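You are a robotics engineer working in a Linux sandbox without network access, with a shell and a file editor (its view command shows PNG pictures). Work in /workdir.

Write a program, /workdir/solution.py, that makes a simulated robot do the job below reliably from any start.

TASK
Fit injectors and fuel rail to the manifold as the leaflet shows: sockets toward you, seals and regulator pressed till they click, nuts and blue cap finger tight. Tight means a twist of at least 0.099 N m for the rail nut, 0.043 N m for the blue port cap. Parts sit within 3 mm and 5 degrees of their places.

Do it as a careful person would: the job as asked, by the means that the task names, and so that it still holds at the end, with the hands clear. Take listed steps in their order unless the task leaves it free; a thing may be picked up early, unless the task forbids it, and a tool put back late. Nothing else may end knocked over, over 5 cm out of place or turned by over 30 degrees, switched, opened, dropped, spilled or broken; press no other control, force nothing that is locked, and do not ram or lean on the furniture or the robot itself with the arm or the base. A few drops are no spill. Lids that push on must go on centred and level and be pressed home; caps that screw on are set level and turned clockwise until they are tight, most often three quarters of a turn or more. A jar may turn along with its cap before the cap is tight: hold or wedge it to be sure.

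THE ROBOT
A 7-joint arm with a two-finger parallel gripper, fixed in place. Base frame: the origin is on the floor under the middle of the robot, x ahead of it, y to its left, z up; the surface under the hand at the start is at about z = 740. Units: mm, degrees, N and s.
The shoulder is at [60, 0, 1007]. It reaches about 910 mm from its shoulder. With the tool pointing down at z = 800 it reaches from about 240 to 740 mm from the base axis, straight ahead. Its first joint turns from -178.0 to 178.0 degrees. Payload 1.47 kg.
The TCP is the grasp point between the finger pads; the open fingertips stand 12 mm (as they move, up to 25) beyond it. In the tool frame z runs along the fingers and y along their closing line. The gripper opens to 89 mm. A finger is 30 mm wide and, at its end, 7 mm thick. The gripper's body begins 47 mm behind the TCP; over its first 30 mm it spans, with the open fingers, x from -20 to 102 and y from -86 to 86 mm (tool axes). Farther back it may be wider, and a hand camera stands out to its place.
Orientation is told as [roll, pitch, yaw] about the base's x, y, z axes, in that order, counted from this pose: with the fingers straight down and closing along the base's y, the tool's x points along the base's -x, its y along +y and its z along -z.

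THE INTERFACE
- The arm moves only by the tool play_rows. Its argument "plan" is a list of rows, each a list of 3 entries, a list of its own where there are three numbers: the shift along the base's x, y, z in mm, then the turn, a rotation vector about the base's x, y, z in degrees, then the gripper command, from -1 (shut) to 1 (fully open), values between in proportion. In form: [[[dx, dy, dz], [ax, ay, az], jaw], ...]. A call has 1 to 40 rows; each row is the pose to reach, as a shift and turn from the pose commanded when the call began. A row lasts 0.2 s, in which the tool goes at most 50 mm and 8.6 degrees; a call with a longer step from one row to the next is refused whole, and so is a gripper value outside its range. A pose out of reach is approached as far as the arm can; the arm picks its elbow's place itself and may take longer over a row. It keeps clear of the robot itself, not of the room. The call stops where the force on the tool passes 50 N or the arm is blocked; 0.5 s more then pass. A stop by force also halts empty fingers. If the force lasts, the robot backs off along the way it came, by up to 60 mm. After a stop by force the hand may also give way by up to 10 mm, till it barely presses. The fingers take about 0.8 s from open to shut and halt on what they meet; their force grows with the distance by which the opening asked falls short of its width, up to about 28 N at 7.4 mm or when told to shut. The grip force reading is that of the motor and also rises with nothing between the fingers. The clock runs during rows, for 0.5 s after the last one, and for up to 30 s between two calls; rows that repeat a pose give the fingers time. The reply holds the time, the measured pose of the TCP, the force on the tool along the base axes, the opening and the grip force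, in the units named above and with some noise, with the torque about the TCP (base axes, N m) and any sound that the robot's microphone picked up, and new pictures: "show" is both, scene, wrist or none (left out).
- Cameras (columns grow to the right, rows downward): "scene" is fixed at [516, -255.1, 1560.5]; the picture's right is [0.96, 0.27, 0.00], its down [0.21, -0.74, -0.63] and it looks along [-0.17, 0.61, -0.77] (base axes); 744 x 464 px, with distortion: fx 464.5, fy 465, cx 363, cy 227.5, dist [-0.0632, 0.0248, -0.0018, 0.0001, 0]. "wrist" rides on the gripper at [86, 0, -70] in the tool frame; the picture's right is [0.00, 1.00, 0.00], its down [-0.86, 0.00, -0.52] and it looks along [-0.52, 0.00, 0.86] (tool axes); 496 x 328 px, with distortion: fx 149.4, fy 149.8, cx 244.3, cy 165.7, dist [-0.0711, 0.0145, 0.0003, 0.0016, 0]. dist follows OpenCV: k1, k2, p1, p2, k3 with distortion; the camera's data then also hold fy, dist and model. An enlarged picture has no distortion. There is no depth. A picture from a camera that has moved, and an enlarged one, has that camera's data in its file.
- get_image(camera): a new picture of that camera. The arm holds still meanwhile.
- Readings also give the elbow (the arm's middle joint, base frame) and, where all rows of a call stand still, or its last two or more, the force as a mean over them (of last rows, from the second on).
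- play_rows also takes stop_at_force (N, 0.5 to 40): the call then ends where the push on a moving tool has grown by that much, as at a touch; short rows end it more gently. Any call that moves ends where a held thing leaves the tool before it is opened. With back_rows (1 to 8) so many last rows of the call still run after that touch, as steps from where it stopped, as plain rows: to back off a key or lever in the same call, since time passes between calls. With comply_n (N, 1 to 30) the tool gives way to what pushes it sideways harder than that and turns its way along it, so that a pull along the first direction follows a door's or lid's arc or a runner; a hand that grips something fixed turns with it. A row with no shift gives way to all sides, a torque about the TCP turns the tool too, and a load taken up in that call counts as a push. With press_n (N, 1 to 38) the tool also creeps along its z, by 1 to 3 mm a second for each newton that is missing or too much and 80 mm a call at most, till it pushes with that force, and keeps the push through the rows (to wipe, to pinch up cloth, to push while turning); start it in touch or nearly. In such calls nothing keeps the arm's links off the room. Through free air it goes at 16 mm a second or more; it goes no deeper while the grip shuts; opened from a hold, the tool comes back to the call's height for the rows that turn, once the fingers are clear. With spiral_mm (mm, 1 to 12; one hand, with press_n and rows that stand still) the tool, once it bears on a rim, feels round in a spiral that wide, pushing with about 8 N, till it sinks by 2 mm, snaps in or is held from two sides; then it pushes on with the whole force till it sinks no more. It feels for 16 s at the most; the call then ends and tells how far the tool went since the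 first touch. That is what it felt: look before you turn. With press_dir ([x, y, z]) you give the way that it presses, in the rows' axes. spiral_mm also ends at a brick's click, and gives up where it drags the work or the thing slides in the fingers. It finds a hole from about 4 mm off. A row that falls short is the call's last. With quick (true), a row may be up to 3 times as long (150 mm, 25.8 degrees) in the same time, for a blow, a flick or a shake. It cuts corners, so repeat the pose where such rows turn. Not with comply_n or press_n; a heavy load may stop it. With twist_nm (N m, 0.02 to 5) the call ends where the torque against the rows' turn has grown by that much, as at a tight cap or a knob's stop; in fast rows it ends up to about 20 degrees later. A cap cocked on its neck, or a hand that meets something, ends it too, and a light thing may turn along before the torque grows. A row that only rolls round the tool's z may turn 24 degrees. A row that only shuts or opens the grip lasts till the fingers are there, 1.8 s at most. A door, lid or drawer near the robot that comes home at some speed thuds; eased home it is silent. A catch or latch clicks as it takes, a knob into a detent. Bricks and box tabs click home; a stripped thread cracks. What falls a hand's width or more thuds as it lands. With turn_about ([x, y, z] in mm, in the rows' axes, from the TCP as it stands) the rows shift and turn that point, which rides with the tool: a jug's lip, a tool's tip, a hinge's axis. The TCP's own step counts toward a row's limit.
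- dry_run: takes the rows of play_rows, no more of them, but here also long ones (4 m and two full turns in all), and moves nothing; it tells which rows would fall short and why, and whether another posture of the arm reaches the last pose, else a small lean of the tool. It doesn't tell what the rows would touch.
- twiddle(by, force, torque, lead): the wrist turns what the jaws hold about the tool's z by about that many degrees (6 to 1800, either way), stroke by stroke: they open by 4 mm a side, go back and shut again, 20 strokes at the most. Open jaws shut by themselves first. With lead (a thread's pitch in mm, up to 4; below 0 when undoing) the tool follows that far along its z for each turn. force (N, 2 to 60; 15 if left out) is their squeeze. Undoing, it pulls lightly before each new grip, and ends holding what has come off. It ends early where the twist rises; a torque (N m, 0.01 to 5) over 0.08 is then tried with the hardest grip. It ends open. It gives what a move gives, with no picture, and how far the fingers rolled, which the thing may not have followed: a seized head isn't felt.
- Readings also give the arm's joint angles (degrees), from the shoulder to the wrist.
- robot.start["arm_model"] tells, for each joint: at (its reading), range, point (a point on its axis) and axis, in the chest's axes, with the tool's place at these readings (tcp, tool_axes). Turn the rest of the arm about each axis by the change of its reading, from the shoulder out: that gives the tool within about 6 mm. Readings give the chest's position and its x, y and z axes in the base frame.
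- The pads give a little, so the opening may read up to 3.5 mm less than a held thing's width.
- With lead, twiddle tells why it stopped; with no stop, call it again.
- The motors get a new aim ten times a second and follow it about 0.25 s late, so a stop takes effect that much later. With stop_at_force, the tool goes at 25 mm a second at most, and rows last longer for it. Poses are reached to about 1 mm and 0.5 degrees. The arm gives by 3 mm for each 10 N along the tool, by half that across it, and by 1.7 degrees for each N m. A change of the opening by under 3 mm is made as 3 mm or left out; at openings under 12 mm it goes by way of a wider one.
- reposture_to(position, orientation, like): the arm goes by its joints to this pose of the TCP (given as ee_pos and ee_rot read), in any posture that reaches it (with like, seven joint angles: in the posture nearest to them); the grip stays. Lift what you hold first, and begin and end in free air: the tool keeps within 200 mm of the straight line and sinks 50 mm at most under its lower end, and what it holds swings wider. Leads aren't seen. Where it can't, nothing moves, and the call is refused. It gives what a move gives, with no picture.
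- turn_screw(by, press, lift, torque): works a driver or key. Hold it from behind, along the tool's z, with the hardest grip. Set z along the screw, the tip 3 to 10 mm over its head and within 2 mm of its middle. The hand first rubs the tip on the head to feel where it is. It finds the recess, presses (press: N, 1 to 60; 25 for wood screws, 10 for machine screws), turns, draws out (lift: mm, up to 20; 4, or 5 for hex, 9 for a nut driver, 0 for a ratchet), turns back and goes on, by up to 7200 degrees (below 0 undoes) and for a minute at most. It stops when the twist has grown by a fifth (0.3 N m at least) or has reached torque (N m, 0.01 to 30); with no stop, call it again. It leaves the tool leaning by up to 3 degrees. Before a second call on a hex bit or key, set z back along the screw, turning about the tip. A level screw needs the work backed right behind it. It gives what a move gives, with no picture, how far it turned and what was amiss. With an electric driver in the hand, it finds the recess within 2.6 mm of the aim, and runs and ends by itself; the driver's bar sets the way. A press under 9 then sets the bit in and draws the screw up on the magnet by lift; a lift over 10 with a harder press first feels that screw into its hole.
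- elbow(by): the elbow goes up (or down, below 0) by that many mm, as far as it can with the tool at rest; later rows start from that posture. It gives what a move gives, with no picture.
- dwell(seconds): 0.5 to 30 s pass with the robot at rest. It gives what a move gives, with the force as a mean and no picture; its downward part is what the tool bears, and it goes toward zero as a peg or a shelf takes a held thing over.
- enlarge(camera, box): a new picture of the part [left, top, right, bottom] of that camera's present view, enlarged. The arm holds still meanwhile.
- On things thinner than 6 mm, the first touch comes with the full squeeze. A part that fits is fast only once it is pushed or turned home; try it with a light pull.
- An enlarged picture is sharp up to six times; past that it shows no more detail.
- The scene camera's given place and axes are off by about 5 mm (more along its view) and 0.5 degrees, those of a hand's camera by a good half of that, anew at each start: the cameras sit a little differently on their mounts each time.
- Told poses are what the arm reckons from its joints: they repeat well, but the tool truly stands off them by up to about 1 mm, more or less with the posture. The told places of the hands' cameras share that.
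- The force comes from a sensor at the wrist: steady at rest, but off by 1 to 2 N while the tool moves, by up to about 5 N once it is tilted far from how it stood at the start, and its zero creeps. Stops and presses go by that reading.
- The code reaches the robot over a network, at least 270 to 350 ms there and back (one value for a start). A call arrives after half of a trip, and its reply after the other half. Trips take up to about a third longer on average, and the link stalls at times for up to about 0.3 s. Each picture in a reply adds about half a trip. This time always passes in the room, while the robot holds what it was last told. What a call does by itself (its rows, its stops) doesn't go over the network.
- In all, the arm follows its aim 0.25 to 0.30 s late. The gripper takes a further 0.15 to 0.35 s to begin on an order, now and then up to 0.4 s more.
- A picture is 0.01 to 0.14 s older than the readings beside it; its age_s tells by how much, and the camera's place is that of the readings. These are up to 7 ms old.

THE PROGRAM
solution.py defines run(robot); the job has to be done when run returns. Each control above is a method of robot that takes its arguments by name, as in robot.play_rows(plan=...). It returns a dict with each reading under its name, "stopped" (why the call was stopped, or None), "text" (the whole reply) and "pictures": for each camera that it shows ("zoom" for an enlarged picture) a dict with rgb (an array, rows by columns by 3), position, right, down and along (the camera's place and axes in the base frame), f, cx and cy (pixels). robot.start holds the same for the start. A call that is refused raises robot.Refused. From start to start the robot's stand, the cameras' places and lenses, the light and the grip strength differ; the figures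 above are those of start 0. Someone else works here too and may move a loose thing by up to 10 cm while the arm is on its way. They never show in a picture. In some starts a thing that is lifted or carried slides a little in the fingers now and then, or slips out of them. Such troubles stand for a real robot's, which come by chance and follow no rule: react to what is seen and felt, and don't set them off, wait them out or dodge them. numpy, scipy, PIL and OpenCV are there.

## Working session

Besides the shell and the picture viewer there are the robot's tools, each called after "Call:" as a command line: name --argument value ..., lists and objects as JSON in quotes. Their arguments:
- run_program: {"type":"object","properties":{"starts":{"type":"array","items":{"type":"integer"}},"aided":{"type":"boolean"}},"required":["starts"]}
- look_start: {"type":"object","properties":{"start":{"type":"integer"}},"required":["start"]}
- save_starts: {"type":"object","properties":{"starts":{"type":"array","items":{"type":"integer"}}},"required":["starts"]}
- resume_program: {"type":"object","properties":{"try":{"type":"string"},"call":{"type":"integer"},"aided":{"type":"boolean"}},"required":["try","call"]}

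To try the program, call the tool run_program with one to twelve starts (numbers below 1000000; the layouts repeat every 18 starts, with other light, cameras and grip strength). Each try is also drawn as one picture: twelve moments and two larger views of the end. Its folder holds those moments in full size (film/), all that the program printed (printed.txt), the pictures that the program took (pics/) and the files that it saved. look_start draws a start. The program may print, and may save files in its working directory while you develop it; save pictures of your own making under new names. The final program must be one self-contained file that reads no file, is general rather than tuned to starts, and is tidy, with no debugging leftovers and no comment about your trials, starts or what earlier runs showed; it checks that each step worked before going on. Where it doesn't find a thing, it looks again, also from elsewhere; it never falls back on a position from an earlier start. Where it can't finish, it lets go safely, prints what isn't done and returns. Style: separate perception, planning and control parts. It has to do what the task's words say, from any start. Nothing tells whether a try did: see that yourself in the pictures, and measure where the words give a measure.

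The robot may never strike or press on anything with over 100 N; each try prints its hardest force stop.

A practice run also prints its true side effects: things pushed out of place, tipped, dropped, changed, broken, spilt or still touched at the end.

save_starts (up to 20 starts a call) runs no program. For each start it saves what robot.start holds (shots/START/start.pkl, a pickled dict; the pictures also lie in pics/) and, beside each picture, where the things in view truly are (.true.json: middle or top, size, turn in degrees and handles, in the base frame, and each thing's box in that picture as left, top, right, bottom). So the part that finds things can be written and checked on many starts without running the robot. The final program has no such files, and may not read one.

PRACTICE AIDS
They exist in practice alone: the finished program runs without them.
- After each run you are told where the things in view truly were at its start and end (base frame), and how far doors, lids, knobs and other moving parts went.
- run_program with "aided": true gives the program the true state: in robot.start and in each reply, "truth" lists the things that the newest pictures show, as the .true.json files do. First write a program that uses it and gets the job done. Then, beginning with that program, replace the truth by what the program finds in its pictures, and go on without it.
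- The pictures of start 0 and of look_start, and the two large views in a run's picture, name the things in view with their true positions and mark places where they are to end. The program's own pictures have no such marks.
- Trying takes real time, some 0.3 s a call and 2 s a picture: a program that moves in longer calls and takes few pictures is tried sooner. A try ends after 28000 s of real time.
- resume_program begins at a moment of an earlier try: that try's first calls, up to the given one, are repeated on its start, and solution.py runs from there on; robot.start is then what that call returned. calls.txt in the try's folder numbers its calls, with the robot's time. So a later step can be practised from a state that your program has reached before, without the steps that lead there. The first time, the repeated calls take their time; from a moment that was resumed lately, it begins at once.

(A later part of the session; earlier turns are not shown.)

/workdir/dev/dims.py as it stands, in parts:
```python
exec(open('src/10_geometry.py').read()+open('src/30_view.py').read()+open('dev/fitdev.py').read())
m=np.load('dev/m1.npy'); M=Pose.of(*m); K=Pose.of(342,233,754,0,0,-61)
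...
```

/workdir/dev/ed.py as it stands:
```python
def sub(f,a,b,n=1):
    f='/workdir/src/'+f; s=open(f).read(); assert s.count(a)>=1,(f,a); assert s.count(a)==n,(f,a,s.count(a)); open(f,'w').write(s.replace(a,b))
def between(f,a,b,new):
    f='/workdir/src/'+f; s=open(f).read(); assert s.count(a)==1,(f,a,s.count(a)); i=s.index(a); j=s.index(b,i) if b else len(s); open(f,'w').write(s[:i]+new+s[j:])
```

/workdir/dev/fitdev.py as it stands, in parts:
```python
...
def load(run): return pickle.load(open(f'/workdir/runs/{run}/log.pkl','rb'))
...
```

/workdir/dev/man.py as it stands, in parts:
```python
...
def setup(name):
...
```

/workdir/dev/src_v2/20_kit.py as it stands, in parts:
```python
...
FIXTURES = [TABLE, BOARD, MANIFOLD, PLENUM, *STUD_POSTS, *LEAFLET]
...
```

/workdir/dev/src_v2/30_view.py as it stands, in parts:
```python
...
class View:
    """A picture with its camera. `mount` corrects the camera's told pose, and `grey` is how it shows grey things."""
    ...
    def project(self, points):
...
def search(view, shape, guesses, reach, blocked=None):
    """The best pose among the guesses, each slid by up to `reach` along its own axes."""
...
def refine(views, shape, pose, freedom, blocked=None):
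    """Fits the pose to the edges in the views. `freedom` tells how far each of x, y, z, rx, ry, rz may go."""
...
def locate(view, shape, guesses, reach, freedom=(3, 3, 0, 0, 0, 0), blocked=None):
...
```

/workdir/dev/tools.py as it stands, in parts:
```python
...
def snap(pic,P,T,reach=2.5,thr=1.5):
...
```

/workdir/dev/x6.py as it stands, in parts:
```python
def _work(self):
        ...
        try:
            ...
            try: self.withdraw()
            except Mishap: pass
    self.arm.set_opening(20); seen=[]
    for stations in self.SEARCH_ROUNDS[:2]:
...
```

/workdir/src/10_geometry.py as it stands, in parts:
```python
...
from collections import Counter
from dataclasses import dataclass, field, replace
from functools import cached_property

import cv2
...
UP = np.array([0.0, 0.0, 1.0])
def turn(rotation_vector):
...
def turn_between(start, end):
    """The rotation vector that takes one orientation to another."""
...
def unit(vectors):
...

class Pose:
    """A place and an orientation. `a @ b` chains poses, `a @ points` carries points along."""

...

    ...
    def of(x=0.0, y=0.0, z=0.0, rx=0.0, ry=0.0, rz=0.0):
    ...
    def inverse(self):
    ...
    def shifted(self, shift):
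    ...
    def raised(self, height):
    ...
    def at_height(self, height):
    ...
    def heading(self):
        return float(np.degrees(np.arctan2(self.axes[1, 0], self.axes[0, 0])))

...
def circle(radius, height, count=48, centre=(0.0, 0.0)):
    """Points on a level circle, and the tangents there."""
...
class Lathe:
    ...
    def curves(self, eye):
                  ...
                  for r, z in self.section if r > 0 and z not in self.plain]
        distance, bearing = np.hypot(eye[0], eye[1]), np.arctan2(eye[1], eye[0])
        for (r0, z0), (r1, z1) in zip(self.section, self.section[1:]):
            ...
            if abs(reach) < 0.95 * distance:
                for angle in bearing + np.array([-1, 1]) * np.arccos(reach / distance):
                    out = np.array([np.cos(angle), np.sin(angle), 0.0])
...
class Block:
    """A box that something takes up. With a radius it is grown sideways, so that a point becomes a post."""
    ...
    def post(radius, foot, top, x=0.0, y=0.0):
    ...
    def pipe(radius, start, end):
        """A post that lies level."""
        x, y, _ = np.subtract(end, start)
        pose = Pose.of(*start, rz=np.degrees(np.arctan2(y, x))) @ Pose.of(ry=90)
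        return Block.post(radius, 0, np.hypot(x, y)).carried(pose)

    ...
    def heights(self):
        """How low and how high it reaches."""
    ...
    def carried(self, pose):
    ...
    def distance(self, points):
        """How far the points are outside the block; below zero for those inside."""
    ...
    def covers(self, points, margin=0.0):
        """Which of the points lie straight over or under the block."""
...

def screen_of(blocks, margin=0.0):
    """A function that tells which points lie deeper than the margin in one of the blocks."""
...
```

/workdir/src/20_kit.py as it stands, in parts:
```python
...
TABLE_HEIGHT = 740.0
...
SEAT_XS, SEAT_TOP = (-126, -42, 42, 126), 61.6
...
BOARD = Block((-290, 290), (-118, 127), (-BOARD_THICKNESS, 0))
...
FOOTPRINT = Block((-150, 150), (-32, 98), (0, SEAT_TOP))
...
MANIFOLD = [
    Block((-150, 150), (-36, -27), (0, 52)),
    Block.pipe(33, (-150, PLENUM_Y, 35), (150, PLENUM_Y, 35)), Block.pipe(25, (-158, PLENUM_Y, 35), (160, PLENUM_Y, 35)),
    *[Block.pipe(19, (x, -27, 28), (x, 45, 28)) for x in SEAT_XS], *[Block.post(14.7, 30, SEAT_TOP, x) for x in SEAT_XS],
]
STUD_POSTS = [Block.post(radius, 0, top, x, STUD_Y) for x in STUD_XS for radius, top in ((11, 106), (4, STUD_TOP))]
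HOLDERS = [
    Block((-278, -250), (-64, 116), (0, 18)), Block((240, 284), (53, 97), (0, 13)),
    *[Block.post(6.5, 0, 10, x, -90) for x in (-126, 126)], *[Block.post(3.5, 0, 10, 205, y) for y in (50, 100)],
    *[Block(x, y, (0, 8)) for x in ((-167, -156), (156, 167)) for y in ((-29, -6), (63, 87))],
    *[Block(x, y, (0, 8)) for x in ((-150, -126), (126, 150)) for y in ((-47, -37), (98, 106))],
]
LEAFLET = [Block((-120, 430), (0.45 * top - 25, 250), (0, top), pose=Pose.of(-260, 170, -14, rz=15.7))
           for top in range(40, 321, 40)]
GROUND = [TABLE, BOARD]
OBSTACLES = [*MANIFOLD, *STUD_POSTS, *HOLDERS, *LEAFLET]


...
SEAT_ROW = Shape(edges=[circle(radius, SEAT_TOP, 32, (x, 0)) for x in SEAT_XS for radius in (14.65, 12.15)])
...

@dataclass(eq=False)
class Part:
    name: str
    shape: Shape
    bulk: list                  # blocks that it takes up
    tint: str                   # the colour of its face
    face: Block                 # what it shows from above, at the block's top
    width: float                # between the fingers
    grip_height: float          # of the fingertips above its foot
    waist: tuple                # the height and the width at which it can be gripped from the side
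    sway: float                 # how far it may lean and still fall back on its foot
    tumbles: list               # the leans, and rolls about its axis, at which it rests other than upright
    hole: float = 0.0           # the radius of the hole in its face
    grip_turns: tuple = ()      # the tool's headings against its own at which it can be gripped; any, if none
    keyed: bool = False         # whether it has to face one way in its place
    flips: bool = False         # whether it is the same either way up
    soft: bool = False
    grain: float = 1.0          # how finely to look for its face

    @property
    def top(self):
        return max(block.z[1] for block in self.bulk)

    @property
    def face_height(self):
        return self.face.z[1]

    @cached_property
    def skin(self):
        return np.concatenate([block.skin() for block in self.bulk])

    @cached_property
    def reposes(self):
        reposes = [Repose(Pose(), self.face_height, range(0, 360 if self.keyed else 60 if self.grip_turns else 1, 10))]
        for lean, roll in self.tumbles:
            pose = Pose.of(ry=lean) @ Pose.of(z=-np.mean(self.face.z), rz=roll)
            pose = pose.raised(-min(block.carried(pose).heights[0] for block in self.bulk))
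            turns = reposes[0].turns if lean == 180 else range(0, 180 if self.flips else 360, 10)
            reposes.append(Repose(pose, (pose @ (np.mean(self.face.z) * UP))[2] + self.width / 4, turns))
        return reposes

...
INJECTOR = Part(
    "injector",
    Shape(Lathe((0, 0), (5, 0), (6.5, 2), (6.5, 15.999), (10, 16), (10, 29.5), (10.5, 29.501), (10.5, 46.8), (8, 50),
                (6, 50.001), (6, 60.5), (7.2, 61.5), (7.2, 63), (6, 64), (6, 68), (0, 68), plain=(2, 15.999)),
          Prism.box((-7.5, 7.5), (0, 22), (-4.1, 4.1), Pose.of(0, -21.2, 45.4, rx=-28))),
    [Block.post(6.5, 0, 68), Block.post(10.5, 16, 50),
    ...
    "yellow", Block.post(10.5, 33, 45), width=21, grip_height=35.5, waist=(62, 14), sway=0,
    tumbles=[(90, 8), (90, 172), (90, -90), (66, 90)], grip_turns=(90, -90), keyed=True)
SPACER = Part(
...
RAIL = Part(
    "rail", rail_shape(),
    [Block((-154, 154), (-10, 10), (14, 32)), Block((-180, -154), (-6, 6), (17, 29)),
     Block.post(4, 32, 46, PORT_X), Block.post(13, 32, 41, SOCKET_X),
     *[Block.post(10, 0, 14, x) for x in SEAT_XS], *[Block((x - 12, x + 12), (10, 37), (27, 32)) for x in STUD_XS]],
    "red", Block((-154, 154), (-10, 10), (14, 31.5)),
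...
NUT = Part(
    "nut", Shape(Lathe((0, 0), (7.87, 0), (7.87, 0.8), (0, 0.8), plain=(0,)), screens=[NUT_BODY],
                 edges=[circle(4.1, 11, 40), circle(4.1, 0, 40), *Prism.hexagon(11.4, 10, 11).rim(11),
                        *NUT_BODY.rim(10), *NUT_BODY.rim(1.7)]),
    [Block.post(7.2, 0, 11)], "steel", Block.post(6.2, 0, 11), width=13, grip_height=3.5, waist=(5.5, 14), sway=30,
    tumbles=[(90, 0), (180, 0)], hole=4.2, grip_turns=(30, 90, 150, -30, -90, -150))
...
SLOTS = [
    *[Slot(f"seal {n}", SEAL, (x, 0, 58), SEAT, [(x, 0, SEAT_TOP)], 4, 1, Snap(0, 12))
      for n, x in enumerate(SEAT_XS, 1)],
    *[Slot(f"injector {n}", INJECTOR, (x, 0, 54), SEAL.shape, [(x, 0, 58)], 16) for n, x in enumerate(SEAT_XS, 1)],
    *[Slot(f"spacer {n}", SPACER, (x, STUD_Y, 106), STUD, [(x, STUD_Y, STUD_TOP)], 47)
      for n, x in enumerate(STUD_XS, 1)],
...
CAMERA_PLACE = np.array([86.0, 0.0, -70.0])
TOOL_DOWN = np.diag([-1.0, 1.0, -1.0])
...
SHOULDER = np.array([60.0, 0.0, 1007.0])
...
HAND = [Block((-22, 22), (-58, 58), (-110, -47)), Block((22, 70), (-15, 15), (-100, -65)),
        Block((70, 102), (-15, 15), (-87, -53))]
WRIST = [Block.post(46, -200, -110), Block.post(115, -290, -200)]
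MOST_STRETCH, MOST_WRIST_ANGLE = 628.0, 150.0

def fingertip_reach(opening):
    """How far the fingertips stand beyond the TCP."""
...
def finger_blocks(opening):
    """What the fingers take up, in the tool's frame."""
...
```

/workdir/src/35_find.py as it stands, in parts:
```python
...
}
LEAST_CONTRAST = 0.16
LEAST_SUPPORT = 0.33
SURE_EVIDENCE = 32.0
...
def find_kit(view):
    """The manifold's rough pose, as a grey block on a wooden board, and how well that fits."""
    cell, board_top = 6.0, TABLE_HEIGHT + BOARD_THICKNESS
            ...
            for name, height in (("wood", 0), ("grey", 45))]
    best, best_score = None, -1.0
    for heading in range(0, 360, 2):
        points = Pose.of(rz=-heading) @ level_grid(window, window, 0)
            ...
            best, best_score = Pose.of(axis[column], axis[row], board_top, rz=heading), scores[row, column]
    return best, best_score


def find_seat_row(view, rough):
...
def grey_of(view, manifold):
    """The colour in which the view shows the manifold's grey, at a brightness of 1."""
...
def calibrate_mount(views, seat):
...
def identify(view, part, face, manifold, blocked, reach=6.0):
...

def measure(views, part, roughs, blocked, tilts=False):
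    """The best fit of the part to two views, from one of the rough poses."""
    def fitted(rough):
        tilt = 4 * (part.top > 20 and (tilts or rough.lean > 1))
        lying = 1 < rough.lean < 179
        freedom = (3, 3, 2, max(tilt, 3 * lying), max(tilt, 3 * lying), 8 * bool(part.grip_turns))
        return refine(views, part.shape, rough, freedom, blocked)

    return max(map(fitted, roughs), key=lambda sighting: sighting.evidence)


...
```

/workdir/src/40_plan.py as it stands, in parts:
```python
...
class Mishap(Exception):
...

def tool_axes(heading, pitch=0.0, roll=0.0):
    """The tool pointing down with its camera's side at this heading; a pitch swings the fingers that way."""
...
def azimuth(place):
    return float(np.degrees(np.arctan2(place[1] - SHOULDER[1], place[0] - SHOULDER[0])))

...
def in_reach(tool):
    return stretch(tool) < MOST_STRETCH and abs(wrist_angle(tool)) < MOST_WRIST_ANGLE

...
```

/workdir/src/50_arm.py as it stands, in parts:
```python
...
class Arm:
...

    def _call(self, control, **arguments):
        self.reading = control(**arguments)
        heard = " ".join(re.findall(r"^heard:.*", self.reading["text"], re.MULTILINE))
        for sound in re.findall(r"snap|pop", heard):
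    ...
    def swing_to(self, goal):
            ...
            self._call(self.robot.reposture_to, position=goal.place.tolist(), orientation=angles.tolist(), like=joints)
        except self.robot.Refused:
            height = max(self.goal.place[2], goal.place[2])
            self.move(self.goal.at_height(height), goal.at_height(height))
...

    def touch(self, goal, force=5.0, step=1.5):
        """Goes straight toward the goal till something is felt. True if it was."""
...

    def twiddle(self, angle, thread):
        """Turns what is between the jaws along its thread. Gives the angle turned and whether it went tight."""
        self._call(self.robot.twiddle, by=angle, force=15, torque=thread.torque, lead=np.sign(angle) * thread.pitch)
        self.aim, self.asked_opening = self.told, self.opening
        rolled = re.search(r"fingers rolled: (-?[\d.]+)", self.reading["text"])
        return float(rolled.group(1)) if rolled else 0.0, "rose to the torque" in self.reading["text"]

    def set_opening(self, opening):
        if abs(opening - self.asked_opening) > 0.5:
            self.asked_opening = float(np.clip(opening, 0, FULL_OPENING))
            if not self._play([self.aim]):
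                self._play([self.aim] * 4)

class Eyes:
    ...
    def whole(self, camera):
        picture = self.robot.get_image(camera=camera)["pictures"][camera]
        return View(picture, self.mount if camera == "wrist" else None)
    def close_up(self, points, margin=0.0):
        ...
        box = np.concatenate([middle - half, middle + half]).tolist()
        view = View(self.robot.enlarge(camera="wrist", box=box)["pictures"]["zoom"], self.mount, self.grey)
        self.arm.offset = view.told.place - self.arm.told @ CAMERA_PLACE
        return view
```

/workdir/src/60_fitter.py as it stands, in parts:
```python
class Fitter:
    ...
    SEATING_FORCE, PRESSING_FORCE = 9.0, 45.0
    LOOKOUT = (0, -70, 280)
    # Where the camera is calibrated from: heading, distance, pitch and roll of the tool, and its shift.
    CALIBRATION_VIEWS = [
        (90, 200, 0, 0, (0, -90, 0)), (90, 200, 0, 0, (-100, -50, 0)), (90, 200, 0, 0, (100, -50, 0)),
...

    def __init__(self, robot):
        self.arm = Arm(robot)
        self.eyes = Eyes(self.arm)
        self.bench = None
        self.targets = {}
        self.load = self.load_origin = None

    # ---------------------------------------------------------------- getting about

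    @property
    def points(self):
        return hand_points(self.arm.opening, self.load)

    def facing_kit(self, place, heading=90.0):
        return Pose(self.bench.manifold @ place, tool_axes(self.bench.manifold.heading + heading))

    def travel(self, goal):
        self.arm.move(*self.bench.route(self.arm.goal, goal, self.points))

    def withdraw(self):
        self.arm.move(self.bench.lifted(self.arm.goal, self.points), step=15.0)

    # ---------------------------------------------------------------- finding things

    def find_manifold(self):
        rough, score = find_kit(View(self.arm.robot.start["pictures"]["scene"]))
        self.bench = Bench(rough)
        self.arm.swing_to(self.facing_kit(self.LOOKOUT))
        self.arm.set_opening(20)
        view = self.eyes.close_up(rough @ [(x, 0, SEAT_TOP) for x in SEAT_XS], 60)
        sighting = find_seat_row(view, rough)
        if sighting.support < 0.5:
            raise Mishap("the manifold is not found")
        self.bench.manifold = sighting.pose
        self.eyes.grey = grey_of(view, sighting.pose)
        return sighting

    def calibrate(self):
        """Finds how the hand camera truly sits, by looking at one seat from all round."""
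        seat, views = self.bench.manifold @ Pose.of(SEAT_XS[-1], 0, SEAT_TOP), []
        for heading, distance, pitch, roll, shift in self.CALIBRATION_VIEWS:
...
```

View /workdir/v/m.png

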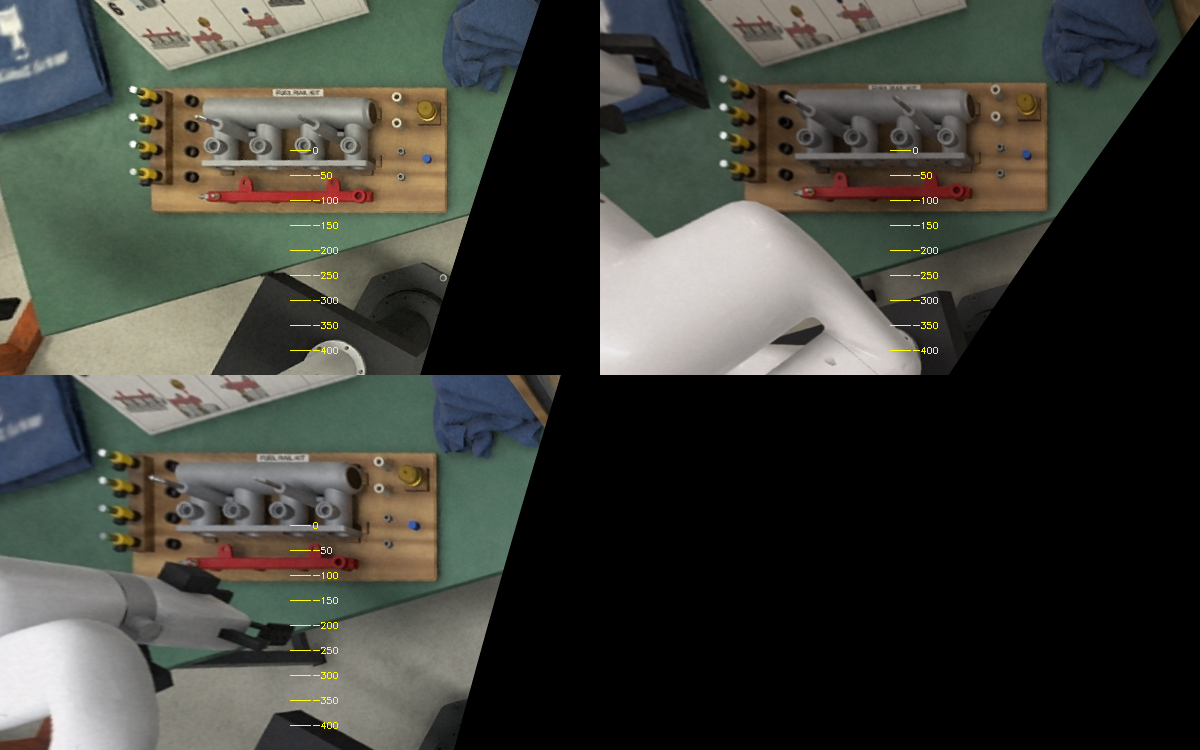

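```bash
cd /workdir
cat > /tmp/e.py <<'E'
exec(open('/workdir/dev/ed.py').read())
sub('10_geometry.py','''from dataclasses import dataclass, field, replace
from functools import cached_property
''','''from contextlib import suppress
from dataclasses import dataclass, field, replace
from functools import cache, cached_property
''')
sub('10_geometry.py','''class Pose:
''','''def bearing(vector):
    return float(np.degrees(np.arctan2(vector[1], vector[0])))


class Pose:
''')
sub('10_geometry.py','return float(np.degrees(np.arctan2(self.axes[1, 0], self.axes[0, 0])))','return bearing(self.axes[:, 0])')
sub('10_geometry.py','''        distance, bearing = np.hypot(eye[0], eye[1]), np.arctan2(eye[1], eye[0])''','''        distance, toward = np.hypot(eye[0], eye[1]), np.arctan2(eye[1], eye[0])''')
sub('10_geometry.py','for angle in bearing + np.array','for angle in toward + np.array')
sub('10_geometry.py','''        x, y, _ = np.subtract(end, start)
        pose = Pose.of(*start, rz=np.degrees(np.arctan2(y, x))) @ Pose.of(ry=90)
        return Block.post(radius, 0, np.hypot(x, y)).carried(pose)''','''        span = np.subtract(end, start)
        return Block.post(radius, 0, np.linalg.norm(span)).carried(Pose.of(*start, rz=bearing(span)) @ Pose.of(ry=90))''')
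sub('20_kit.py','''OBSTACLES = [*MANIFOLD, *STUD_POSTS, *HOLDERS, *LEAFLET]
''','''FIXTURES = [*GROUND, *MANIFOLD, *STUD_POSTS, *HOLDERS, *LEAFLET]
SPARE_SPOTS = [*[(x, y, 0) for x in (-255, -210, 210, 255) for y in (-88, -55, -20, 20, 60, 100)],
               *[(x, -88, 0) for x in (-80, -40, 40, 80)]]
''')
sub('20_kit.py','grip_turns=(90, -90), keyed=True)','grip_turns=(90,), keyed=True)')
sub('20_kit.py','''        Block((70, 102), (-15, 15), (-87, -53))]''','''        Block((70, 105), (-17, 17), (-87, -50))]''')
sub('20_kit.py','MOST_STRETCH, MOST_WRIST_ANGLE = 628.0, 150.0','LEAST_STRETCH, MOST_STRETCH, MOST_WRIST_ANGLE, MOST_PITCH = 150.0, 628.0, 150.0, 60')
sub('40_plan.py','return float(np.degrees(np.arctan2(place[1] - SHOULDER[1], place[0] - SHOULDER[0])))','return bearing(place - SHOULDER)')
sub('40_plan.py','return stretch(tool) < MOST_STRETCH and','return LEAST_STRETCH < stretch(tool) < MOST_STRETCH and')
between('40_plan.py','@dataclass(eq=False)\nclass Thing:',None,'''@dataclass(eq=False)
class Thing:
    """One of the parts, in the base frame or, while it is held, in the tool's."""
    part: Part
    pose: Pose
    slot: Slot | None = None    # the one that it sits on, well or badly

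    @property
    def blocks(self):
        return [block.carried(self.pose) for block in self.part.bulk]

    @property
    def skin(self):
        return self.pose @ self.part.skin

    @property
    def middle(self):
        return self.pose @ (self.part.top / 2 * UP)

    @property
    def upright(self):
        return self.pose.lean < 20

    @property
    def face(self):
        """A level pose at the middle of what it shows from above."""
        repose = min(self.part.reposes, key=lambda repose: abs(repose.pose.lean - self.pose.lean))
        return Pose.of(*(self.pose @ repose.pose.inverse().place + repose.height * UP), rz=self.pose.heading)

    def held_by(self, tool):
        """The thing in the tool's frame, once the fingers have brought it to their middle."""
        held = tool.inverse() @ self.pose
        return Thing(self.part, held.shifted((0, -(held @ (self.part.waist[0] * UP))[1], 0)))

    def sits_at(self, place):
        off = place.inverse() @ self.pose
        return np.linalg.norm(off.place) < 2.2 and max(off.lean, abs(off.heading) * self.part.keyed) < 4


@dataclass
class Grip:
    tool: Pose
    width: float

    @property
    def opening(self):
        """How far the fingers are open on their way to the grip, and from it."""
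        return self.width + 12.0


@cache
def body_points():
    return np.concatenate([block.skin(7.0) for block in HAND] + [block.skin(22.0) for block in WRIST])


@cache
def finger_points(opening):
    return np.concatenate([block.skin(7.0) for block in finger_blocks(opening)])


def hand_points(opening, load=None):
    return np.concatenate([body_points(), finger_points(round(opening))] + ([load.skin] if load else []))


def fitting_grips(thing, level):
    """The grips from above with which an upright thing can be fitted, each with how awkward it is."""
    part = thing.part
    for pitch, angle in itertools.product([0] if level else range(0, 31, 4), part.grip_turns or range(0, 360, 15)):
        axes = tool_axes(thing.pose.heading + angle, pitch)
        tips = thing.pose @ (max(part.grip_height, 4.0 * (pitch > 0) + 11 * np.sin(np.radians(pitch))) * UP)
        yield Grip(Pose(tips - fingertip_reach(part.width) * axes[:, 2], axes), part.width), pitch / 10


def rescue_grips(thing):
    """The grips on a thing however it rests, with the fingers closing level, each with how awkward it is."""
    part, (height, width) = thing.part, thing.part.waist
    if 20 < thing.pose.lean < 160:
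        along = bearing(thing.pose.axes[:, 2])
        holds = [(along, width), (along + 180, width)] + [(along + 90, part.top), (along - 90, part.top)] * (part.top < 20)
    else:
        holds = [(thing.pose.heading + angle, width) for angle in range(0, 360, 30)]
    pitches = range(-MOST_PITCH, MOST_PITCH + 1, 10)
    for (heading, width), pitch, aside, depth in itertools.product(holds, pitches, (0, -7, 7), (6, 3)):
        axes = tool_axes(heading, pitch)
        tool = Pose(thing.pose @ (height * UP) + axes @ (aside, 0, depth - fingertip_reach(width)), axes)
        skin = thing.held_by(tool).skin
        if all(block.distance(skin).min() > -1.5 for block in HAND + finger_blocks(width)):
            yield Grip(tool, width), abs(pitch) / 100 + abs(aside) / 10 + (6 - depth) / 10


def plan_release(load, width):
    """The pitch at which to let the load go on the board, and how awkward that is.

    It is to end on its foot; failing that, on its side, where it can be gripped anew.
    """
    part, pitches = load.part, np.arange(-MOST_PITCH, MOST_PITCH + 1.0)
    ups = Rotation.from_rotvec(np.outer(pitches, (0, 1, 0)), degrees=True).inv().apply(TOOL_DOWN @ UP)
    leans = np.degrees(np.arccos(np.clip(ups @ load.pose.axes[:, 2], -1, 1)))
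    if part.flips:
        leans = np.minimum(leans, 180 - leans)
    foot, tips, body = ((points @ ups.T).min(0) for points in (load.skin, finger_points(round(width)), body_points()))
    fall = np.maximum(foot - tips, 0)
    costs = np.select([leans < part.sway + 5, abs(leans - 90) < 5], [leans / (part.sway + 5), 6.0], np.inf)
    costs = np.where((body > foot - fall + 4) & (fall < 7), costs + fall / 3 + abs(pitches) / 100, np.inf)
    return pitches[costs.argmin()], costs.min()


class Bench:
    """What is known to stand on the bench, and how to get the hand about between it."""

    MARGIN = 14.0
    FREE_HEIGHT = 80.0      # above the board, clear of any loose part wherever it may have been put

    def __init__(self, manifold):
        self.manifold = manifold
        self.loose, self.fitted = [], {}
        self.refuted, self.failed_tools = [], []

    @property
    def perched(self):
        """The loose things that sit on a slot without being fitted there."""
        return [thing for thing in self.loose if thing.slot]

    @property
    def wanted(self):
        """How many of each part are still to be looked for."""
        return Counter(slot.part for slot in SLOTS if slot not in self.fitted) - Counter(t.part for t in self.perched)

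    def take_stock(self, candidates):
        """Takes the best of the candidates (thing, sighting) for the loose parts. True if none is in doubt."""
        def credit(candidate):
            thing, sighting = candidate
            doubts = sum(other.part is thing.part and np.linalg.norm(other.middle - thing.middle) < 12
                         for other in self.refuted)
            return sighting.evidence * 0.2 ** doubts

        def explained(thing, sighting):
            """Whether what was seen may belong to a thing that is known already."""
            known = self.blocks(fixtures=())
            sight = thing.middle + np.outer(np.arange(0, 150, 2), unit(sighting.view.camera.place - thing.middle))
            return screen_of(known, -3.0)(sight[:1]).any() or screen_of(known)(sight).any()

        self.loose, wanted, sure = self.perched, self.wanted, 0
        for candidate in sorted(candidates, key=credit, reverse=True):
            thing = candidate[0]
            if wanted[thing.part] and not explained(*candidate):
                self.loose.append(thing)
                wanted[thing.part] -= 1
                sure += credit(candidate) > SURE_EVIDENCE
        return sure == sum(self.wanted.values())

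    def refute(self, thing):
        self.loose.remove(thing)
        self.refuted.append(thing)

    def choose(self, part):
        """The loose part to take next: one that is in the way on the manifold, else the nearest upright one."""
        def order(thing):
            in_the_way = FOOTPRINT.carried(self.manifold).covers(thing.middle, 20)
            return not in_the_way, not thing.upright, np.linalg.norm(thing.pose.place[:2])

        things = [thing for thing in self.loose if thing.part is part]
        if not things:
            raise Mishap(f"no {part.name} is found")
        return min(things, key=order)

    def blocks(self, fixtures=FIXTURES, things=None, without=None):
        things = [*self.loose, *self.fitted.values()] if things is None else things
        return ([block.carried(self.manifold) for block in fixtures]
                + [block for thing in things if thing is not without for block in thing.blocks])

    def screen(self, **selection):
        return screen_of(self.blocks(**selection), margin=1.5)

    def lifted(self, tool, points, blocks=None):
        """The pose, raised as far as its points need to be in free air."""
        points = tool @ points
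        rise = max(self.manifold.place[2] + self.FREE_HEIGHT - points[:, 2].min(), 0)
        for block in blocks or self.blocks():
            below = block.heights[1] + self.MARGIN - points[:, 2]
            low = below > rise
            if low.any():
                rise = np.max(below[low][block.covers(points[low], self.MARGIN)], initial=rise)
        return tool.raised(rise)

    def route(self, start, goal, points):
        """Straight up into free air, across no higher than need be, and straight down to the goal."""
        blocks = self.blocks()
        way = [self.lifted(pose, points, blocks) for pose in [start, *sweep(start, goal, 20.0, 10.0)]]
        return [way[index] for index in upper_hull([pose.place[2] for pose in way])] + [goal]

    def stations(self, place, axes, points, height):
        """Two poses to look from: with the camera over the place, and with the fingertips over it."""
        over = Pose(place + height * UP - fingertip_reach(0) * axes[:, 2], axes)
        aside = over.shifted(-CAMERA_PLACE[0] * unit(axes[:, 0] * (1, 1, 0)))
        return [self.lifted(leaned_into_reach(self.lifted(tool, points)), points) for tool in (aside, over)]

    def least_crowded(self, options, without=None):
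        """Of the options (key, tool, points, cost), the key that is best with its room counted in; None if none fits."""
        blocks, best, least = self.blocks(without=without), None, np.inf
        for key, tool, points, cost in sorted(options, key=lambda option: option[3]):
            cost += 0.5 * (wrist_angle(tool) / 120) ** 2
            cost += 3 * sum(np.linalg.norm(tool.place - other.place) < 6
                            and np.linalg.norm(turn_between(tool.axes, other.axes)) < 25 for other in self.failed_tools)
            if cost < least and in_reach(tool):
                gaps = gaps_between(blocks, tool @ points)
                cost += np.exp(-gaps / 6).sum()
                if gaps.min() > 0.5 and cost < least and in_reach(self.lifted(tool, points, blocks)):
                    best, least = key, cost
        return best

    def plan_grip(self, thing, level):
        """A grip with which to fit the thing, if it offers one; `level` rules out any pitch."""
        grips = fitting_grips(thing, level) if thing.upright and not thing.slot else []
        return self.least_crowded([(grip, grip.tool, hand_points(grip.opening), cost) for grip, cost in grips], thing)

    def plan_rescue(self, thing):
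        """A grip with which to set the thing right, and the pose to which to bring it."""
        options = []
        for grip, cost in rescue_grips(thing):
            pitch, release_cost = plan_release(thing.held_by(grip.tool), grip.width)
            options.append(((grip, pitch), grip.tool, hand_points(grip.opening), cost + release_cost))
        grip, pitch = required(self.least_crowded(options, thing), f"grip the {thing.part.name}")
        return grip, self.plan_parking(thing.held_by(grip.tool), grip.opening, pitch, thing)

    def plan_parking(self, load, opening, pitch, without):
        """A pose for the load on a spare spot. Upright, it faces as it has to; lying, its top is to the outside."""
        points, options = hand_points(opening, load), []
        for spot, angle in itertools.product(SPARE_SPOTS, range(0, 360, 30)):
            tool = Pose(spot, tool_axes(angle, pitch))
            tool = tool.shifted(-tool.axes @ load.middle * (1, 1, 0)).raised(1 - (tool @ points)[:, 2].min())
            rest = tool @ load.pose
            cost = abs(rest.heading) / 60 * load.part.keyed if rest.lean < 45 else 1 - rest.axes[:, 2] @ unit(spot)
            if BOARD.covers(tool @ load.skin, -8).all():
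                options.append((self.manifold @ rest, self.manifold @ tool, points, cost))
        return required(self.least_crowded(options, without), f"set the {load.part.name} aside")

    def plan_setting(self, target, load, opening):
        """The target, turned as suits the hand if the part may face any way."""
        if load.part.keyed:
            return target
        turned = [target @ Pose.of(rz=angle) for angle in range(0, 360, 15)]
        options = [(pose, pose @ load.pose.inverse(), hand_points(opening), 0.0) for pose in turned]
        return required(self.least_crowded(options), f"set the {load.part.name} in")

    def plan_press(self, thing, snap):
        """The tool pointing down with its fingertips on the thing, turned as it has the most room."""
        place = thing.pose @ (snap.height * UP) + fingertip_reach(snap.opening) * UP
        tools = [Pose(place, tool_axes(self.manifold.heading + angle)) for angle in range(0, 360, 15)]
        options = [(tool, tool, hand_points(snap.opening), 0.0) for tool in tools]
        return required(self.least_crowded(options, thing), f"press the {thing.part.name}")
''')
sub('40_plan.py','''def tool_axes(heading''','''def required(plan, what):
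    if plan is None:
        raise Mishap(f"the hand has no room to {what}")
    return plan


def tool_axes(heading''')
sub('10_geometry.py','''def screen_of(blocks, margin=0.0):''','''def gaps_between(blocks, points):
    """For each block, the least distance to any of the points."""
    return np.array([block.distance(points).min() for block in blocks])


def screen_of(blocks, margin=0.0):''')
sub('40_plan.py','''        skin = thing.held_by(tool).skin
        if all(block.distance(skin).min() > -1.5 for block in HAND + finger_blocks(width)):
''','''        if gaps_between(HAND + finger_blocks(width), thing.held_by(tool).skin).min() > -1.5:
''')

# ---- arm
sub('50_arm.py','''    def _call(self, control, **arguments):
        self.reading = control(**arguments)
''','''    def ask(self, control, **arguments):
        try:
            return control(**arguments)
        except self.robot.Refused as refusal:
            raise Mishap(f"the robot refuses a call: {refusal}") from refusal

    def _call(self, control, **arguments):
        self.reading = self.ask(control, **arguments)
''')
sub('50_arm.py','''        except self.robot.Refused:
            height''','''        except Mishap:
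            height''')
sub('50_arm.py','''    def touch(self, goal''','''    def mend_posture(self):
        """Brings the elbow up again if it has swung far aside."""
        if abs(self.reading["joint angles"][2]) > 45:
            self._call(self.robot.elbow, by=150)
            self.aim = self.told

    def touch(self, goal''')
between('50_arm.py','    def twiddle(self','    def set_opening','''    def twiddle(self, angle, thread):
        """Turns what is between the jaws along its thread. Gives the angle turned and whether it went tight."""
        torque = thread.torque if angle > 0 else 3 * thread.torque
        self._call(self.robot.twiddle, by=angle, force=15, torque=torque, lead=np.sign(angle) * thread.pitch)
        text, wrist = self.reading["text"], self.reading["joint angles"][6]
        self.aim, self.asked_opening = self.told, self.opening if angle > 0 else 0.0
        unwinding = np.linspace(0, wrist - np.clip(wrist, -MOST_WRIST_ANGLE, MOST_WRIST_ANGLE), 5)
        self._play([Pose(self.aim.place, turn(back * UP) @ self.aim.axes) for back in unwinding if back])
        rolled = re.search(r"fingers rolled: (-?[\\d.]+)", text)
        return float(rolled.group(1)) if rolled else 0.0, "rose to the torque" in text

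''')
sub('50_arm.py','self.robot.get_image(camera=camera)["pictures"][camera]','self.arm.ask(self.robot.get_image, camera=camera)["pictures"][camera]')
sub('50_arm.py','''        view = View(self.robot.enlarge(camera="wrist", box=box)["pictures"]["zoom"], self.mount, self.grey)
''','''        picture = self.arm.ask(self.robot.enlarge, camera="wrist", box=box)["pictures"]["zoom"]
        view = View(picture, self.mount, self.grey)
''')
E
python /tmp/e.py && cat > dev/t10.py <<'E'
exec(open('/workdir/dev/man.py').read())
import glob
for n in sorted(glob.glob('/workdir/runs/020*')+glob.glob('/workdir/runs/022*')):
    R,K,mount,grey=setup(n.split('/')[-1]); p,s=find_kit(R.view(0)); d=K.inverse()@p; p2,s2=find_kit(R.view(2));d2=K.inverse()@p2
    v=R.view(0); v.rgb=v.rgb.copy(); px=v.project(K@[(-300,-130,0),(300,-130,0),(300,140,0),(-300,140,0)]).astype(np.int32); cv2.fillPoly(v.rgb,[px],(70,110,80)); cv2.polylines(v.rgb,[px],True,(70,110,80),30)
    print(n[-8:],'%.2f'%s,d.place[:2].round(),round(d.heading),'| wrist %.2f'%s2,d2.place[:2].round(),round(d2.heading),'| no kit %.2f'%find_kit(v)[1])
E
python dev/t10.py
```

```text
_start18 0.74 [ 5. -6.] 1 | wrist 0.59 [ 5. -6.] 1 | no kit 0.36
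_start19 0.69 [ 7. -8.] 0 | wrist 0.60 [ 5. -2.] 0 | no kit 0.34
_start20 0.71 [ 1. -1.] -1 | wrist 0.59 [ 4. -9.] -1 | no kit 0.34
_start21 0.72 [ 4. -3.] 1 | wrist 0.59 [ 4. -3.] -1 | no kit 0.33
_start22 0.71 [-3.  3.] -1 | wrist 0.59 [-1. -5.] -1 | no kit 0.37
_start23 0.68 [10.  4.] 1 | wrist 0.59 [-1. -3.] -1 | no kit 0.36
_start24 0.67 [-17.   8.] -1 | wrist 0.60 [ 4. -4.] -1 | no kit 0.35
_start25 0.71 [-5.  1.] -1 | wrist 0.60 [-0. -2.] -1 | no kit 0.36
_start26 0.73 [4. 5.] 0 | wrist 0.28 [  8. -32.] 8 | no kit 0.37
_start27 0.57 [4. 3.] 1 | wrist 0.60 [-7. -4.] -1 | no kit 0.34
_start10 0.74 [16. -2.] 1 | wrist 0.57 [-2.  1.] -1 | no kit 0.35
_start13 0.73 [10. -7.] 1 | wrist 0.59 [10. -7.] -1 | no kit 0.35
_start15 0.74 [20. -0.] 1 | wrist 0.55 [ 3. -5.] -1 | no kit 0.34
2_start5 0.69 [-11.   4.] -1 | wrist 0.60 [10. -8.] -1 | no kit 0.35
2_start7 0.70 [16.  1.] -1 | wrist 0.61 [ 5. -7.] -1 | no kit 0.34
2_start8 0.74 [9. 4.] 0 | wrist 0.62 [-1. -5.] 0 | no kit 0.36
2_start9 0.71 [-2. -7.] 1 | wrist 0.60 [ 4. -9.] -1 | no kit 0.36
```

```bash
cd /workdir && cat > /tmp/e.py <<'E'
exec(open('/workdir/dev/ed.py').read())
sub('35_find.py','''    """The manifold's rough pose, as a grey block on a wooden board, and how well that fits."""''','''    """The manifold's rough pose, as a grey block on a wooden board; None if nothing fits that well."""''')
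sub('35_find.py','best, best_score = None, -1.0\n    for heading','best, best_score = None, LEAST_KIT_SCORE\n    for heading')
sub('35_find.py','    return best, best_score\n','    return best\n')
sub('35_find.py','LEAST_CONTRAST = 0.16\n','LEAST_KIT_SCORE = 0.42\nLEAST_CONTRAST = 0.16\n')
sub('35_find.py','''def measure(views, part, roughs, blocked, tilts=False):
    """The best fit of the part to two views, from one of the rough poses."""
    def fitted(rough):
        tilt = 4 * (part.top > 20 and (tilts or rough.lean > 1))
        lying = 1 < rough.lean < 179
        freedom = (3, 3, 2, max(tilt, 3 * lying), max(tilt, 3 * lying), 8 * bool(part.grip_turns))
        return refine(views, part.shape, rough, freedom, blocked)

    return max(map(fitted, roughs), key=lambda sighting: sighting.evidence)
''','''def find_on_slot(view, slot, pose, blocked):
    """Sightings of the slot's part near this pose: as deep in as it rests, and only just entered."""
    part = slot.part
    turns = [0] if part is RAIL else part.reposes[0].turns
    return [locate(view, part.shape, [pose.raised(height) @ Pose.of(rz=angle) for angle in turns], (6, 6, 0),
                   (3, 3, 0, 0, 0, 10 * bool(part.grip_turns)), blocked) for height in (0, slot.entry - slot.rest)]


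def measure(views, part, roughs, blocked, may_lean):
    """The best fit of the part to two views, from one of the rough sightings."""
    def fitted(rough):
        tilt = 3 * (1 < rough.pose.lean < 179 or (may_lean and part.top > 20))
        return refine(views, part.shape, rough.pose, (3, 3, 2, tilt, tilt, 5 * bool(part.grip_turns)), blocked)

    return max(map(fitted, roughs), key=lambda sighting: sighting.evidence)
''')
between('60_fitter.py','    def __init__(self, robot):',None,'''    def __init__(self, robot):
        self.arm = Arm(robot)
        self.eyes = Eyes(self.arm)
        self.bench = None
        self.undone, self.targets = list(SLOTS), {}
        self.load = self.grip = self.parking = None     # what is held, how, and where it can be put down

    # ---------------------------------------------------------------- getting about

    @property
    def points(self):
        return hand_points(self.arm.opening, self.load)

    def facing_kit(self, place, heading=90.0):
        return Pose(self.bench.manifold @ place, tool_axes(self.bench.manifold.heading + heading))

    def travel(self, goal):
        self.arm.mend_posture()
        self.arm.move(*self.bench.route(self.arm.goal, goal, self.points))

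    def withdraw(self):
        self.arm.move(self.bench.lifted(self.arm.goal, self.points), step=15.0)

    # ---------------------------------------------------------------- finding things

    def overviews(self):
        """Views to find the kit in: the scene camera's, then both cameras' with the arm at one bearing after another."""
        yield self.eyes.whole("scene")
        for angle in (0, 50, -50, 100, -100):
            if self.bench:
                self.withdraw()
            self.arm.swing_to(Pose(turn(angle * UP) @ (360, 0, TABLE_HEIGHT + 460), tool_axes(angle, 25)))
            yield from [self.eyes.whole("scene"), self.eyes.whole("wrist")]

    def find_manifold(self, overview):
        rough = find_kit(overview)
        if rough is None:
            raise Mishap("the kit is not found")
        self.bench = Bench(rough)
        self.arm.swing_to(self.facing_kit(self.LOOKOUT))
        self.arm.set_opening(20)
        view = self.eyes.close_up(rough @ [(x, 0, SEAT_TOP) for x in SEAT_XS], 60)
        sighting = find_seat_row(view, rough)
        if sighting.support < 0.5:
            raise Mishap("the seats are not found")
        self.bench.manifold = sighting.pose
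        self.eyes.grey = grey_of(view, sighting.pose)

    def calibrate(self, seat_x):
        """Finds how the hand camera truly sits, by looking at one seat from all round."""
        seat, views = self.bench.manifold @ Pose.of(seat_x, 0, SEAT_TOP), []
        for heading, distance, pitch, roll, shift in self.CALIBRATION_VIEWS:
            axes = tool_axes(seat.heading + heading, pitch, roll)
            tool = Pose(seat @ shift - distance * axes[:, 2], axes)
            if in_reach(tool):
                self.arm.move(tool)
                views.append(self.eyes.close_up(seat.place, 32))
        mount, place, count = calibrate_mount(views, seat)
        if count < 8:
            raise Mishap("the seat is not seen clearly enough to calibrate the camera")
        self.eyes.mount, rough = mount, self.bench.manifold.shifted(place - seat.place)
        self.travel(self.facing_kit(self.LOOKOUT))
        view = self.eyes.close_up(rough @ [(x, 0, SEAT_TOP) for x in SEAT_XS], 25)
        self.bench.manifold = locate(view, SEAT_ROW, [rough], (5, 5, 0), (3, 3, 0, 0, 0, 2)).pose

    def survey(self):
        """Looks the board over for the loose parts, and farther afield while any is missing."""
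        bench, candidates = self.bench, []
        blocked = bench.screen(things=[*bench.fitted.values(), *bench.perched])
        for stations in self.SEARCH_ROUNDS:
            for place, heading, patches in stations:
                self.travel(leaned_into_reach(self.facing_kit(place, heading)))
                for patch in patches:
                    middle = bench.manifold @ Pose.of(*patch)
                    view = self.eyes.close_up(middle @ [(x, y, 0) for x in (-180, 180) for y in (-155, 155)])
                    candidates += [(Thing(part, sighting.pose), sighting) for part in bench.wanted
                                   for sighting in find_loose(view, middle, part, bench.manifold, blocked)]
            if bench.take_stock(candidates):
                return

    def look_twice(self, points, axes, height=30.0):
        """Close views of the points from two sides."""
        views, top = [], np.append(points[:, :2].mean(0), points[:, 2].max())
        for station in self.bench.stations(top, axes, self.points, height):
            self.travel(station)
            views.append(self.eyes.close_up(points, 10))
        return views

    def measure_slot(self, slot):
        """Where the part is to end, from the landmarks round its place."""
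        manifold, blocked, places = self.bench.manifold, self.bench.screen(), []
        for mark in slot.marks:
            guess = manifold @ Pose(mark)
            for heading in self.LOOKING_HEADINGS:
                around = guess @ circle(15, 12 * (slot.part is INJECTOR), 8)[0]
                views = self.look_twice(around, tool_axes(manifold.heading + heading))
                rough = locate(views[0], slot.landmark, [guess], (6, 6, 0), blocked=blocked)
                sighting = refine(views, slot.landmark, rough.pose, (3, 3, 2, 0, 0, 0), blocked)
                if sighting.support > LEAST_SUPPORT:
                    places.append(manifold.inverse() @ sighting.pose.place)
                    break
            else:
                raise Mishap(f"the place for {slot.name} is not seen")
        shift = np.mean(places, 0) - np.mean(slot.marks, 0)
        return manifold @ Pose.of(*(slot.home + shift), rz=bearing(places[-1] - places[0]))

    def examine(self, thing, axes):
        """The thing as a close look near its last known pose shows it; None if it is not seen there."""
        part, blocked = thing.part, self.bench.screen(without=thing)
        views = self.look_twice(thing.skin, axes, 90.0 if part is RAIL else 30.0)
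        if thing.slot:
            roughs = find_on_slot(views[0], thing.slot, thing.pose, blocked)
        else:
            roughs = identify(views[0], part, thing.face, self.bench.manifold, blocked, 10.0)[:3]
        sighting = measure(views, part, roughs, blocked, may_lean=bool(thing.slot))
        return replace(thing, pose=sighting.pose) if sighting.support > LEAST_SUPPORT else None

    def track_down(self, thing, grip=None):
        """Brings a loose thing's pose up to date, looking from the side of the grip that is meant for it."""
        sideways = tool_axes(self.bench.manifold.heading + 90)
        seen = self.examine(thing, grip.tool.axes if grip and thing.part is not RAIL else sideways)
        if not seen:
            self.bench.refute(thing)
            raise Mishap(f"the {thing.part.name} is not where it was seen")
        thing.pose = seen.pose

    def inspect(self, slot):
        """Makes sure that the part rests in its place."""
        thing = self.bench.fitted[slot]
        thing.pose = self.targets[slot].raised(slot.rest)
        for heading in self.LOOKING_HEADINGS:
            seen = self.examine(thing, tool_axes(self.bench.manifold.heading + heading))
            if seen and seen.sits_at(thing.pose):
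                return
        self.bench.loose.append(self.bench.fitted.pop(slot))
        raise Mishap(f"{slot.name} does not sit in its place")

    def still_holds(self):
        """Whether the load is still between the fingers; notes how it has slid."""
        load, skin = self.load, self.load.skin
        if self.arm.opening < 5:
            return False
        view = self.eyes.close_up(self.arm.pose @ skin[(skin[:, 0] > -25) & (skin[:, 0] < 105)], 6)
        sighting = locate_load(view, self.arm.pose, load.part, load.pose, self.arm.opening)
        if sighting.support > LEAST_SUPPORT:
            load.pose = sighting.pose
        return sighting.support > LEAST_SUPPORT or self.arm.grips(self.grip.width)

    # ---------------------------------------------------------------- handling parts

    def grasp(self, thing, grip, parking):
        """Takes the thing up; `parking` is where it can be put down again."""
        part, bench = thing.part, self.bench
        self.arm.set_opening(grip.opening)
        bench.failed_tools.append(grip.tool)
        self.travel(bench.lifted(grip.tool, self.points))
        if self.arm.touch(grip.tool, step=5.0) and self.arm.pose.place[2] > grip.tool.place[2] + 2:
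            raise Mishap(f"the fingers met something over the {part.name}")
        self.arm.set_opening(grip.width - 4 if part.soft else 0)
        if not self.arm.grips(grip.width):
            self.arm.set_opening(grip.opening)
            bench.refute(thing)
            raise Mishap(f"the fingers missed the {part.name}")
        bench.failed_tools.pop()
        bench.loose.remove(thing)
        self.load, self.grip, self.parking = thing.held_by(self.arm.pose), grip, parking
        self.lift()

    def lift(self):
        if self.arm.touch(self.arm.goal.raised(20), force=15.0, step=5.0):
            raise Mishap(f"the {self.let_go().part.name} does not come up with the hand")

    def lower(self, rest, entry):
        """Brings the load to rest at this pose; it starts to go on `entry` above it. Gives how high it stays."""
        self.travel((rest @ self.load.pose.inverse()).raised(entry + 16))
        if not self.still_holds():
            raise Mishap(f"the {self.load.part.name} has slipped out of the fingers")
        tool = rest @ self.load.pose.inverse()
        self.arm.move(tool.raised(entry + 4), step=6.0)
        if not self.arm.feel_down(tool.raised(-8), self.SEATING_FORCE):
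            raise Mishap(f"the {self.load.part.name} finds nothing to rest on")
        return (self.arm.pose @ self.load.pose).place[2] - rest.place[2]

    def let_go(self, slot=None):
        """Opens the fingers, and gives the thing as it was left."""
        thing = Thing(self.load.part, self.arm.pose @ self.load.pose, slot)
        self.arm.set_opening(self.grip.opening)
        self.load = None
        return thing

    def put_down(self):
        self.lower(self.parking, 16.0)
        self.bench.loose.append(self.let_go())
        self.withdraw()

    def rescue(self, thing):
        """Takes a thing that has tumbled or is hemmed in to a spare spot, and stands it up there if it can."""
        self.grasp(thing, *self.bench.plan_rescue(thing))
        self.put_down()

    def pick_up(self, slot):
        level = isinstance(slot.fastening, Thread)
        for _ in range(4):
            thing = self.bench.choose(slot.part)
            self.arm.set_opening(slot.part.width + 12)
            self.track_down(thing, self.bench.plan_grip(thing, level))
            if grip := self.bench.plan_grip(thing, level):
                return self.grasp(thing, grip, thing.pose)
            self.rescue(thing)
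        raise Mishap(f"the {slot.part.name} does not stay on its foot")

    def set_in(self, slot):
        rest = self.bench.plan_setting(self.targets[slot].raised(slot.rest), self.load, self.grip.opening)
        self.arm.clicked = False
        if not any(self.lower(rest, slot.entry - slot.rest) < 2.4 for _ in range(2)):
            raise Mishap(f"{slot.name} does not go in")

    def press_home(self, slot):
        self.arm.set_opening(slot.fastening.opening)
        tool = self.bench.plan_press(self.bench.fitted[slot], slot.fastening)
        self.travel(tool.raised(6))
        if self.arm.touch(tool.raised(-8)) and not self.arm.clicked:
            self.arm.push(self.PRESSING_FORCE)
        self.arm.move(tool.raised(8), step=5.0)
        if not self.arm.clicked:
            self.bench.loose.append(self.bench.fitted.pop(slot))
            raise Mishap(f"{slot.name} does not click")

    def screw_home(self, slot):
        """Turns the load till it is tight. If that comes too soon or not at all, takes it off again."""
        thread, start, turned, tight = slot.fastening, self.arm.goal, 0.0, False
        whole_way = 360 * slot.rest / thread.pitch
        for _ in range(int(whole_way / 720) + 3):
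            self.arm.move(start.raised(-slot.rest * min(turned / whole_way, 1)), step=5.0)
            angle, tight = self.arm.twiddle(720, thread)
            turned += angle
            if tight:
                break
        if not tight or turned < whole_way - 400:
            for _ in range(2):
                if abs(self.arm.twiddle(-1800, thread)[0]) < 1750:
                    break
            self.lift()
            raise Mishap(f"{slot.name} does not go on its thread as it should")

    # ---------------------------------------------------------------- the job

    def set_up(self):
        for overview, seat_x in zip(self.overviews(), itertools.cycle(reversed(SEAT_XS))):
            with suppress(Mishap):
                self.find_manifold(overview)
                self.calibrate(seat_x)
                return self.survey()
        raise Mishap("the manifold is not found")

    def fit(self, slot):
        if slot not in self.bench.fitted:
            for thing in self.bench.perched:
                self.track_down(thing)
                self.rescue(thing)
            self.targets[slot] = self.measure_slot(slot)
            self.pick_up(slot)
            self.set_in(slot)
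            if isinstance(slot.fastening, Thread):
                self.screw_home(slot)
            self.bench.fitted[slot] = self.let_go(slot)
            self.withdraw()
        if not isinstance(slot.fastening, Thread):
            self.inspect(slot)
        if isinstance(slot.fastening, Snap) and not self.arm.clicked:
            self.press_home(slot)

    def note_loss(self):
        """The load may have dropped on its own slot, or else have struck the injectors while they stand free."""
        slot, last_seen = self.undone[0], self.arm.pose @ self.load.pose
        rest = self.bench.manifold @ Pose(slot.home).raised(slot.rest)
        if np.linalg.norm((last_seen.place - rest.place)[:2]) < 30:
            self.bench.loose.append(Thing(slot.part, rest, slot))
        elif any(other.part is RAIL for other in self.undone):
            self.undone = [other for other in SLOTS
                           if other in self.undone or (other.part is INJECTOR and other in self.bench.fitted)]
        self.load = None

    def empty_hand(self):
        if self.load and not self.still_holds():
            self.note_loss()
        self.withdraw()
        if self.load:
            self.put_down()

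    def work(self):
        self.set_up()
        mishaps, upset = Counter(), False
        while self.undone:
            try:
                if upset:
                    self.empty_hand()
                    self.survey()
                    upset = False
                self.fit(self.undone[0])
                self.undone.pop(0)
            except Mishap:
                upset = True
                mishaps[self.undone[0]] += 1
                if mishaps[self.undone[0]] == self.TRIES:
                    raise

    def stand_clear(self):
        """Puts down whatever is held, if need be right where the hand is, and takes the hand away."""
        with suppress(Mishap):
            self.empty_hand()
        with suppress(Mishap):
            if self.load:
                self.arm.touch(self.arm.goal.at_height(TABLE_HEIGHT), step=5.0)
                self.let_go()
            self.travel(self.facing_kit(self.LOOKOUT))


def run(robot):
    fitter = Fitter(robot)
    try:
        fitter.work()
    except Mishap as mishap:
        print(f"Stopped, because {mishap}.")
    finally:
        if fitter.bench:
            fitter.stand_clear()
        print("Not done: " + ", ".join(slot.name for slot in fitter.undone) if fitter.undone else "All is fitted.")
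''')
sub('60_fitter.py','''    LOOKOUT = (0, -70, 280)
''','''    LOOKOUT = (0, -70, 280)
    LOOKING_HEADINGS = (90, 45, 135)
''')
sub('40_plan.py','''        held = tool.inverse() @ self.pose
''','''        held = tool.inverse() @ self.pose
        if self.upright and not self.part.keyed:
            held = held @ Pose.of(rz=bearing(held.axes[1]) - 180)
''')
E
python /tmp/e.py && python - <<'E'
exec(open('/workdir/dev/L.py').read())
for h in (0,90,200):
    t=Pose((0,0,50),tool_axes(h,10)); old=t.inverse()@Pose((0,0,0),turn((h-90)*UP)); new=Thing(NUT,Pose.of(rz=17)).held_by(t).pose
    print(turn_between(old.axes,new.axes).round(1))
E
```

```text
[  31.3   -0.  -177.3]
[  31.3    0.  -177.3]
[-31.3   0.  177.3]
```

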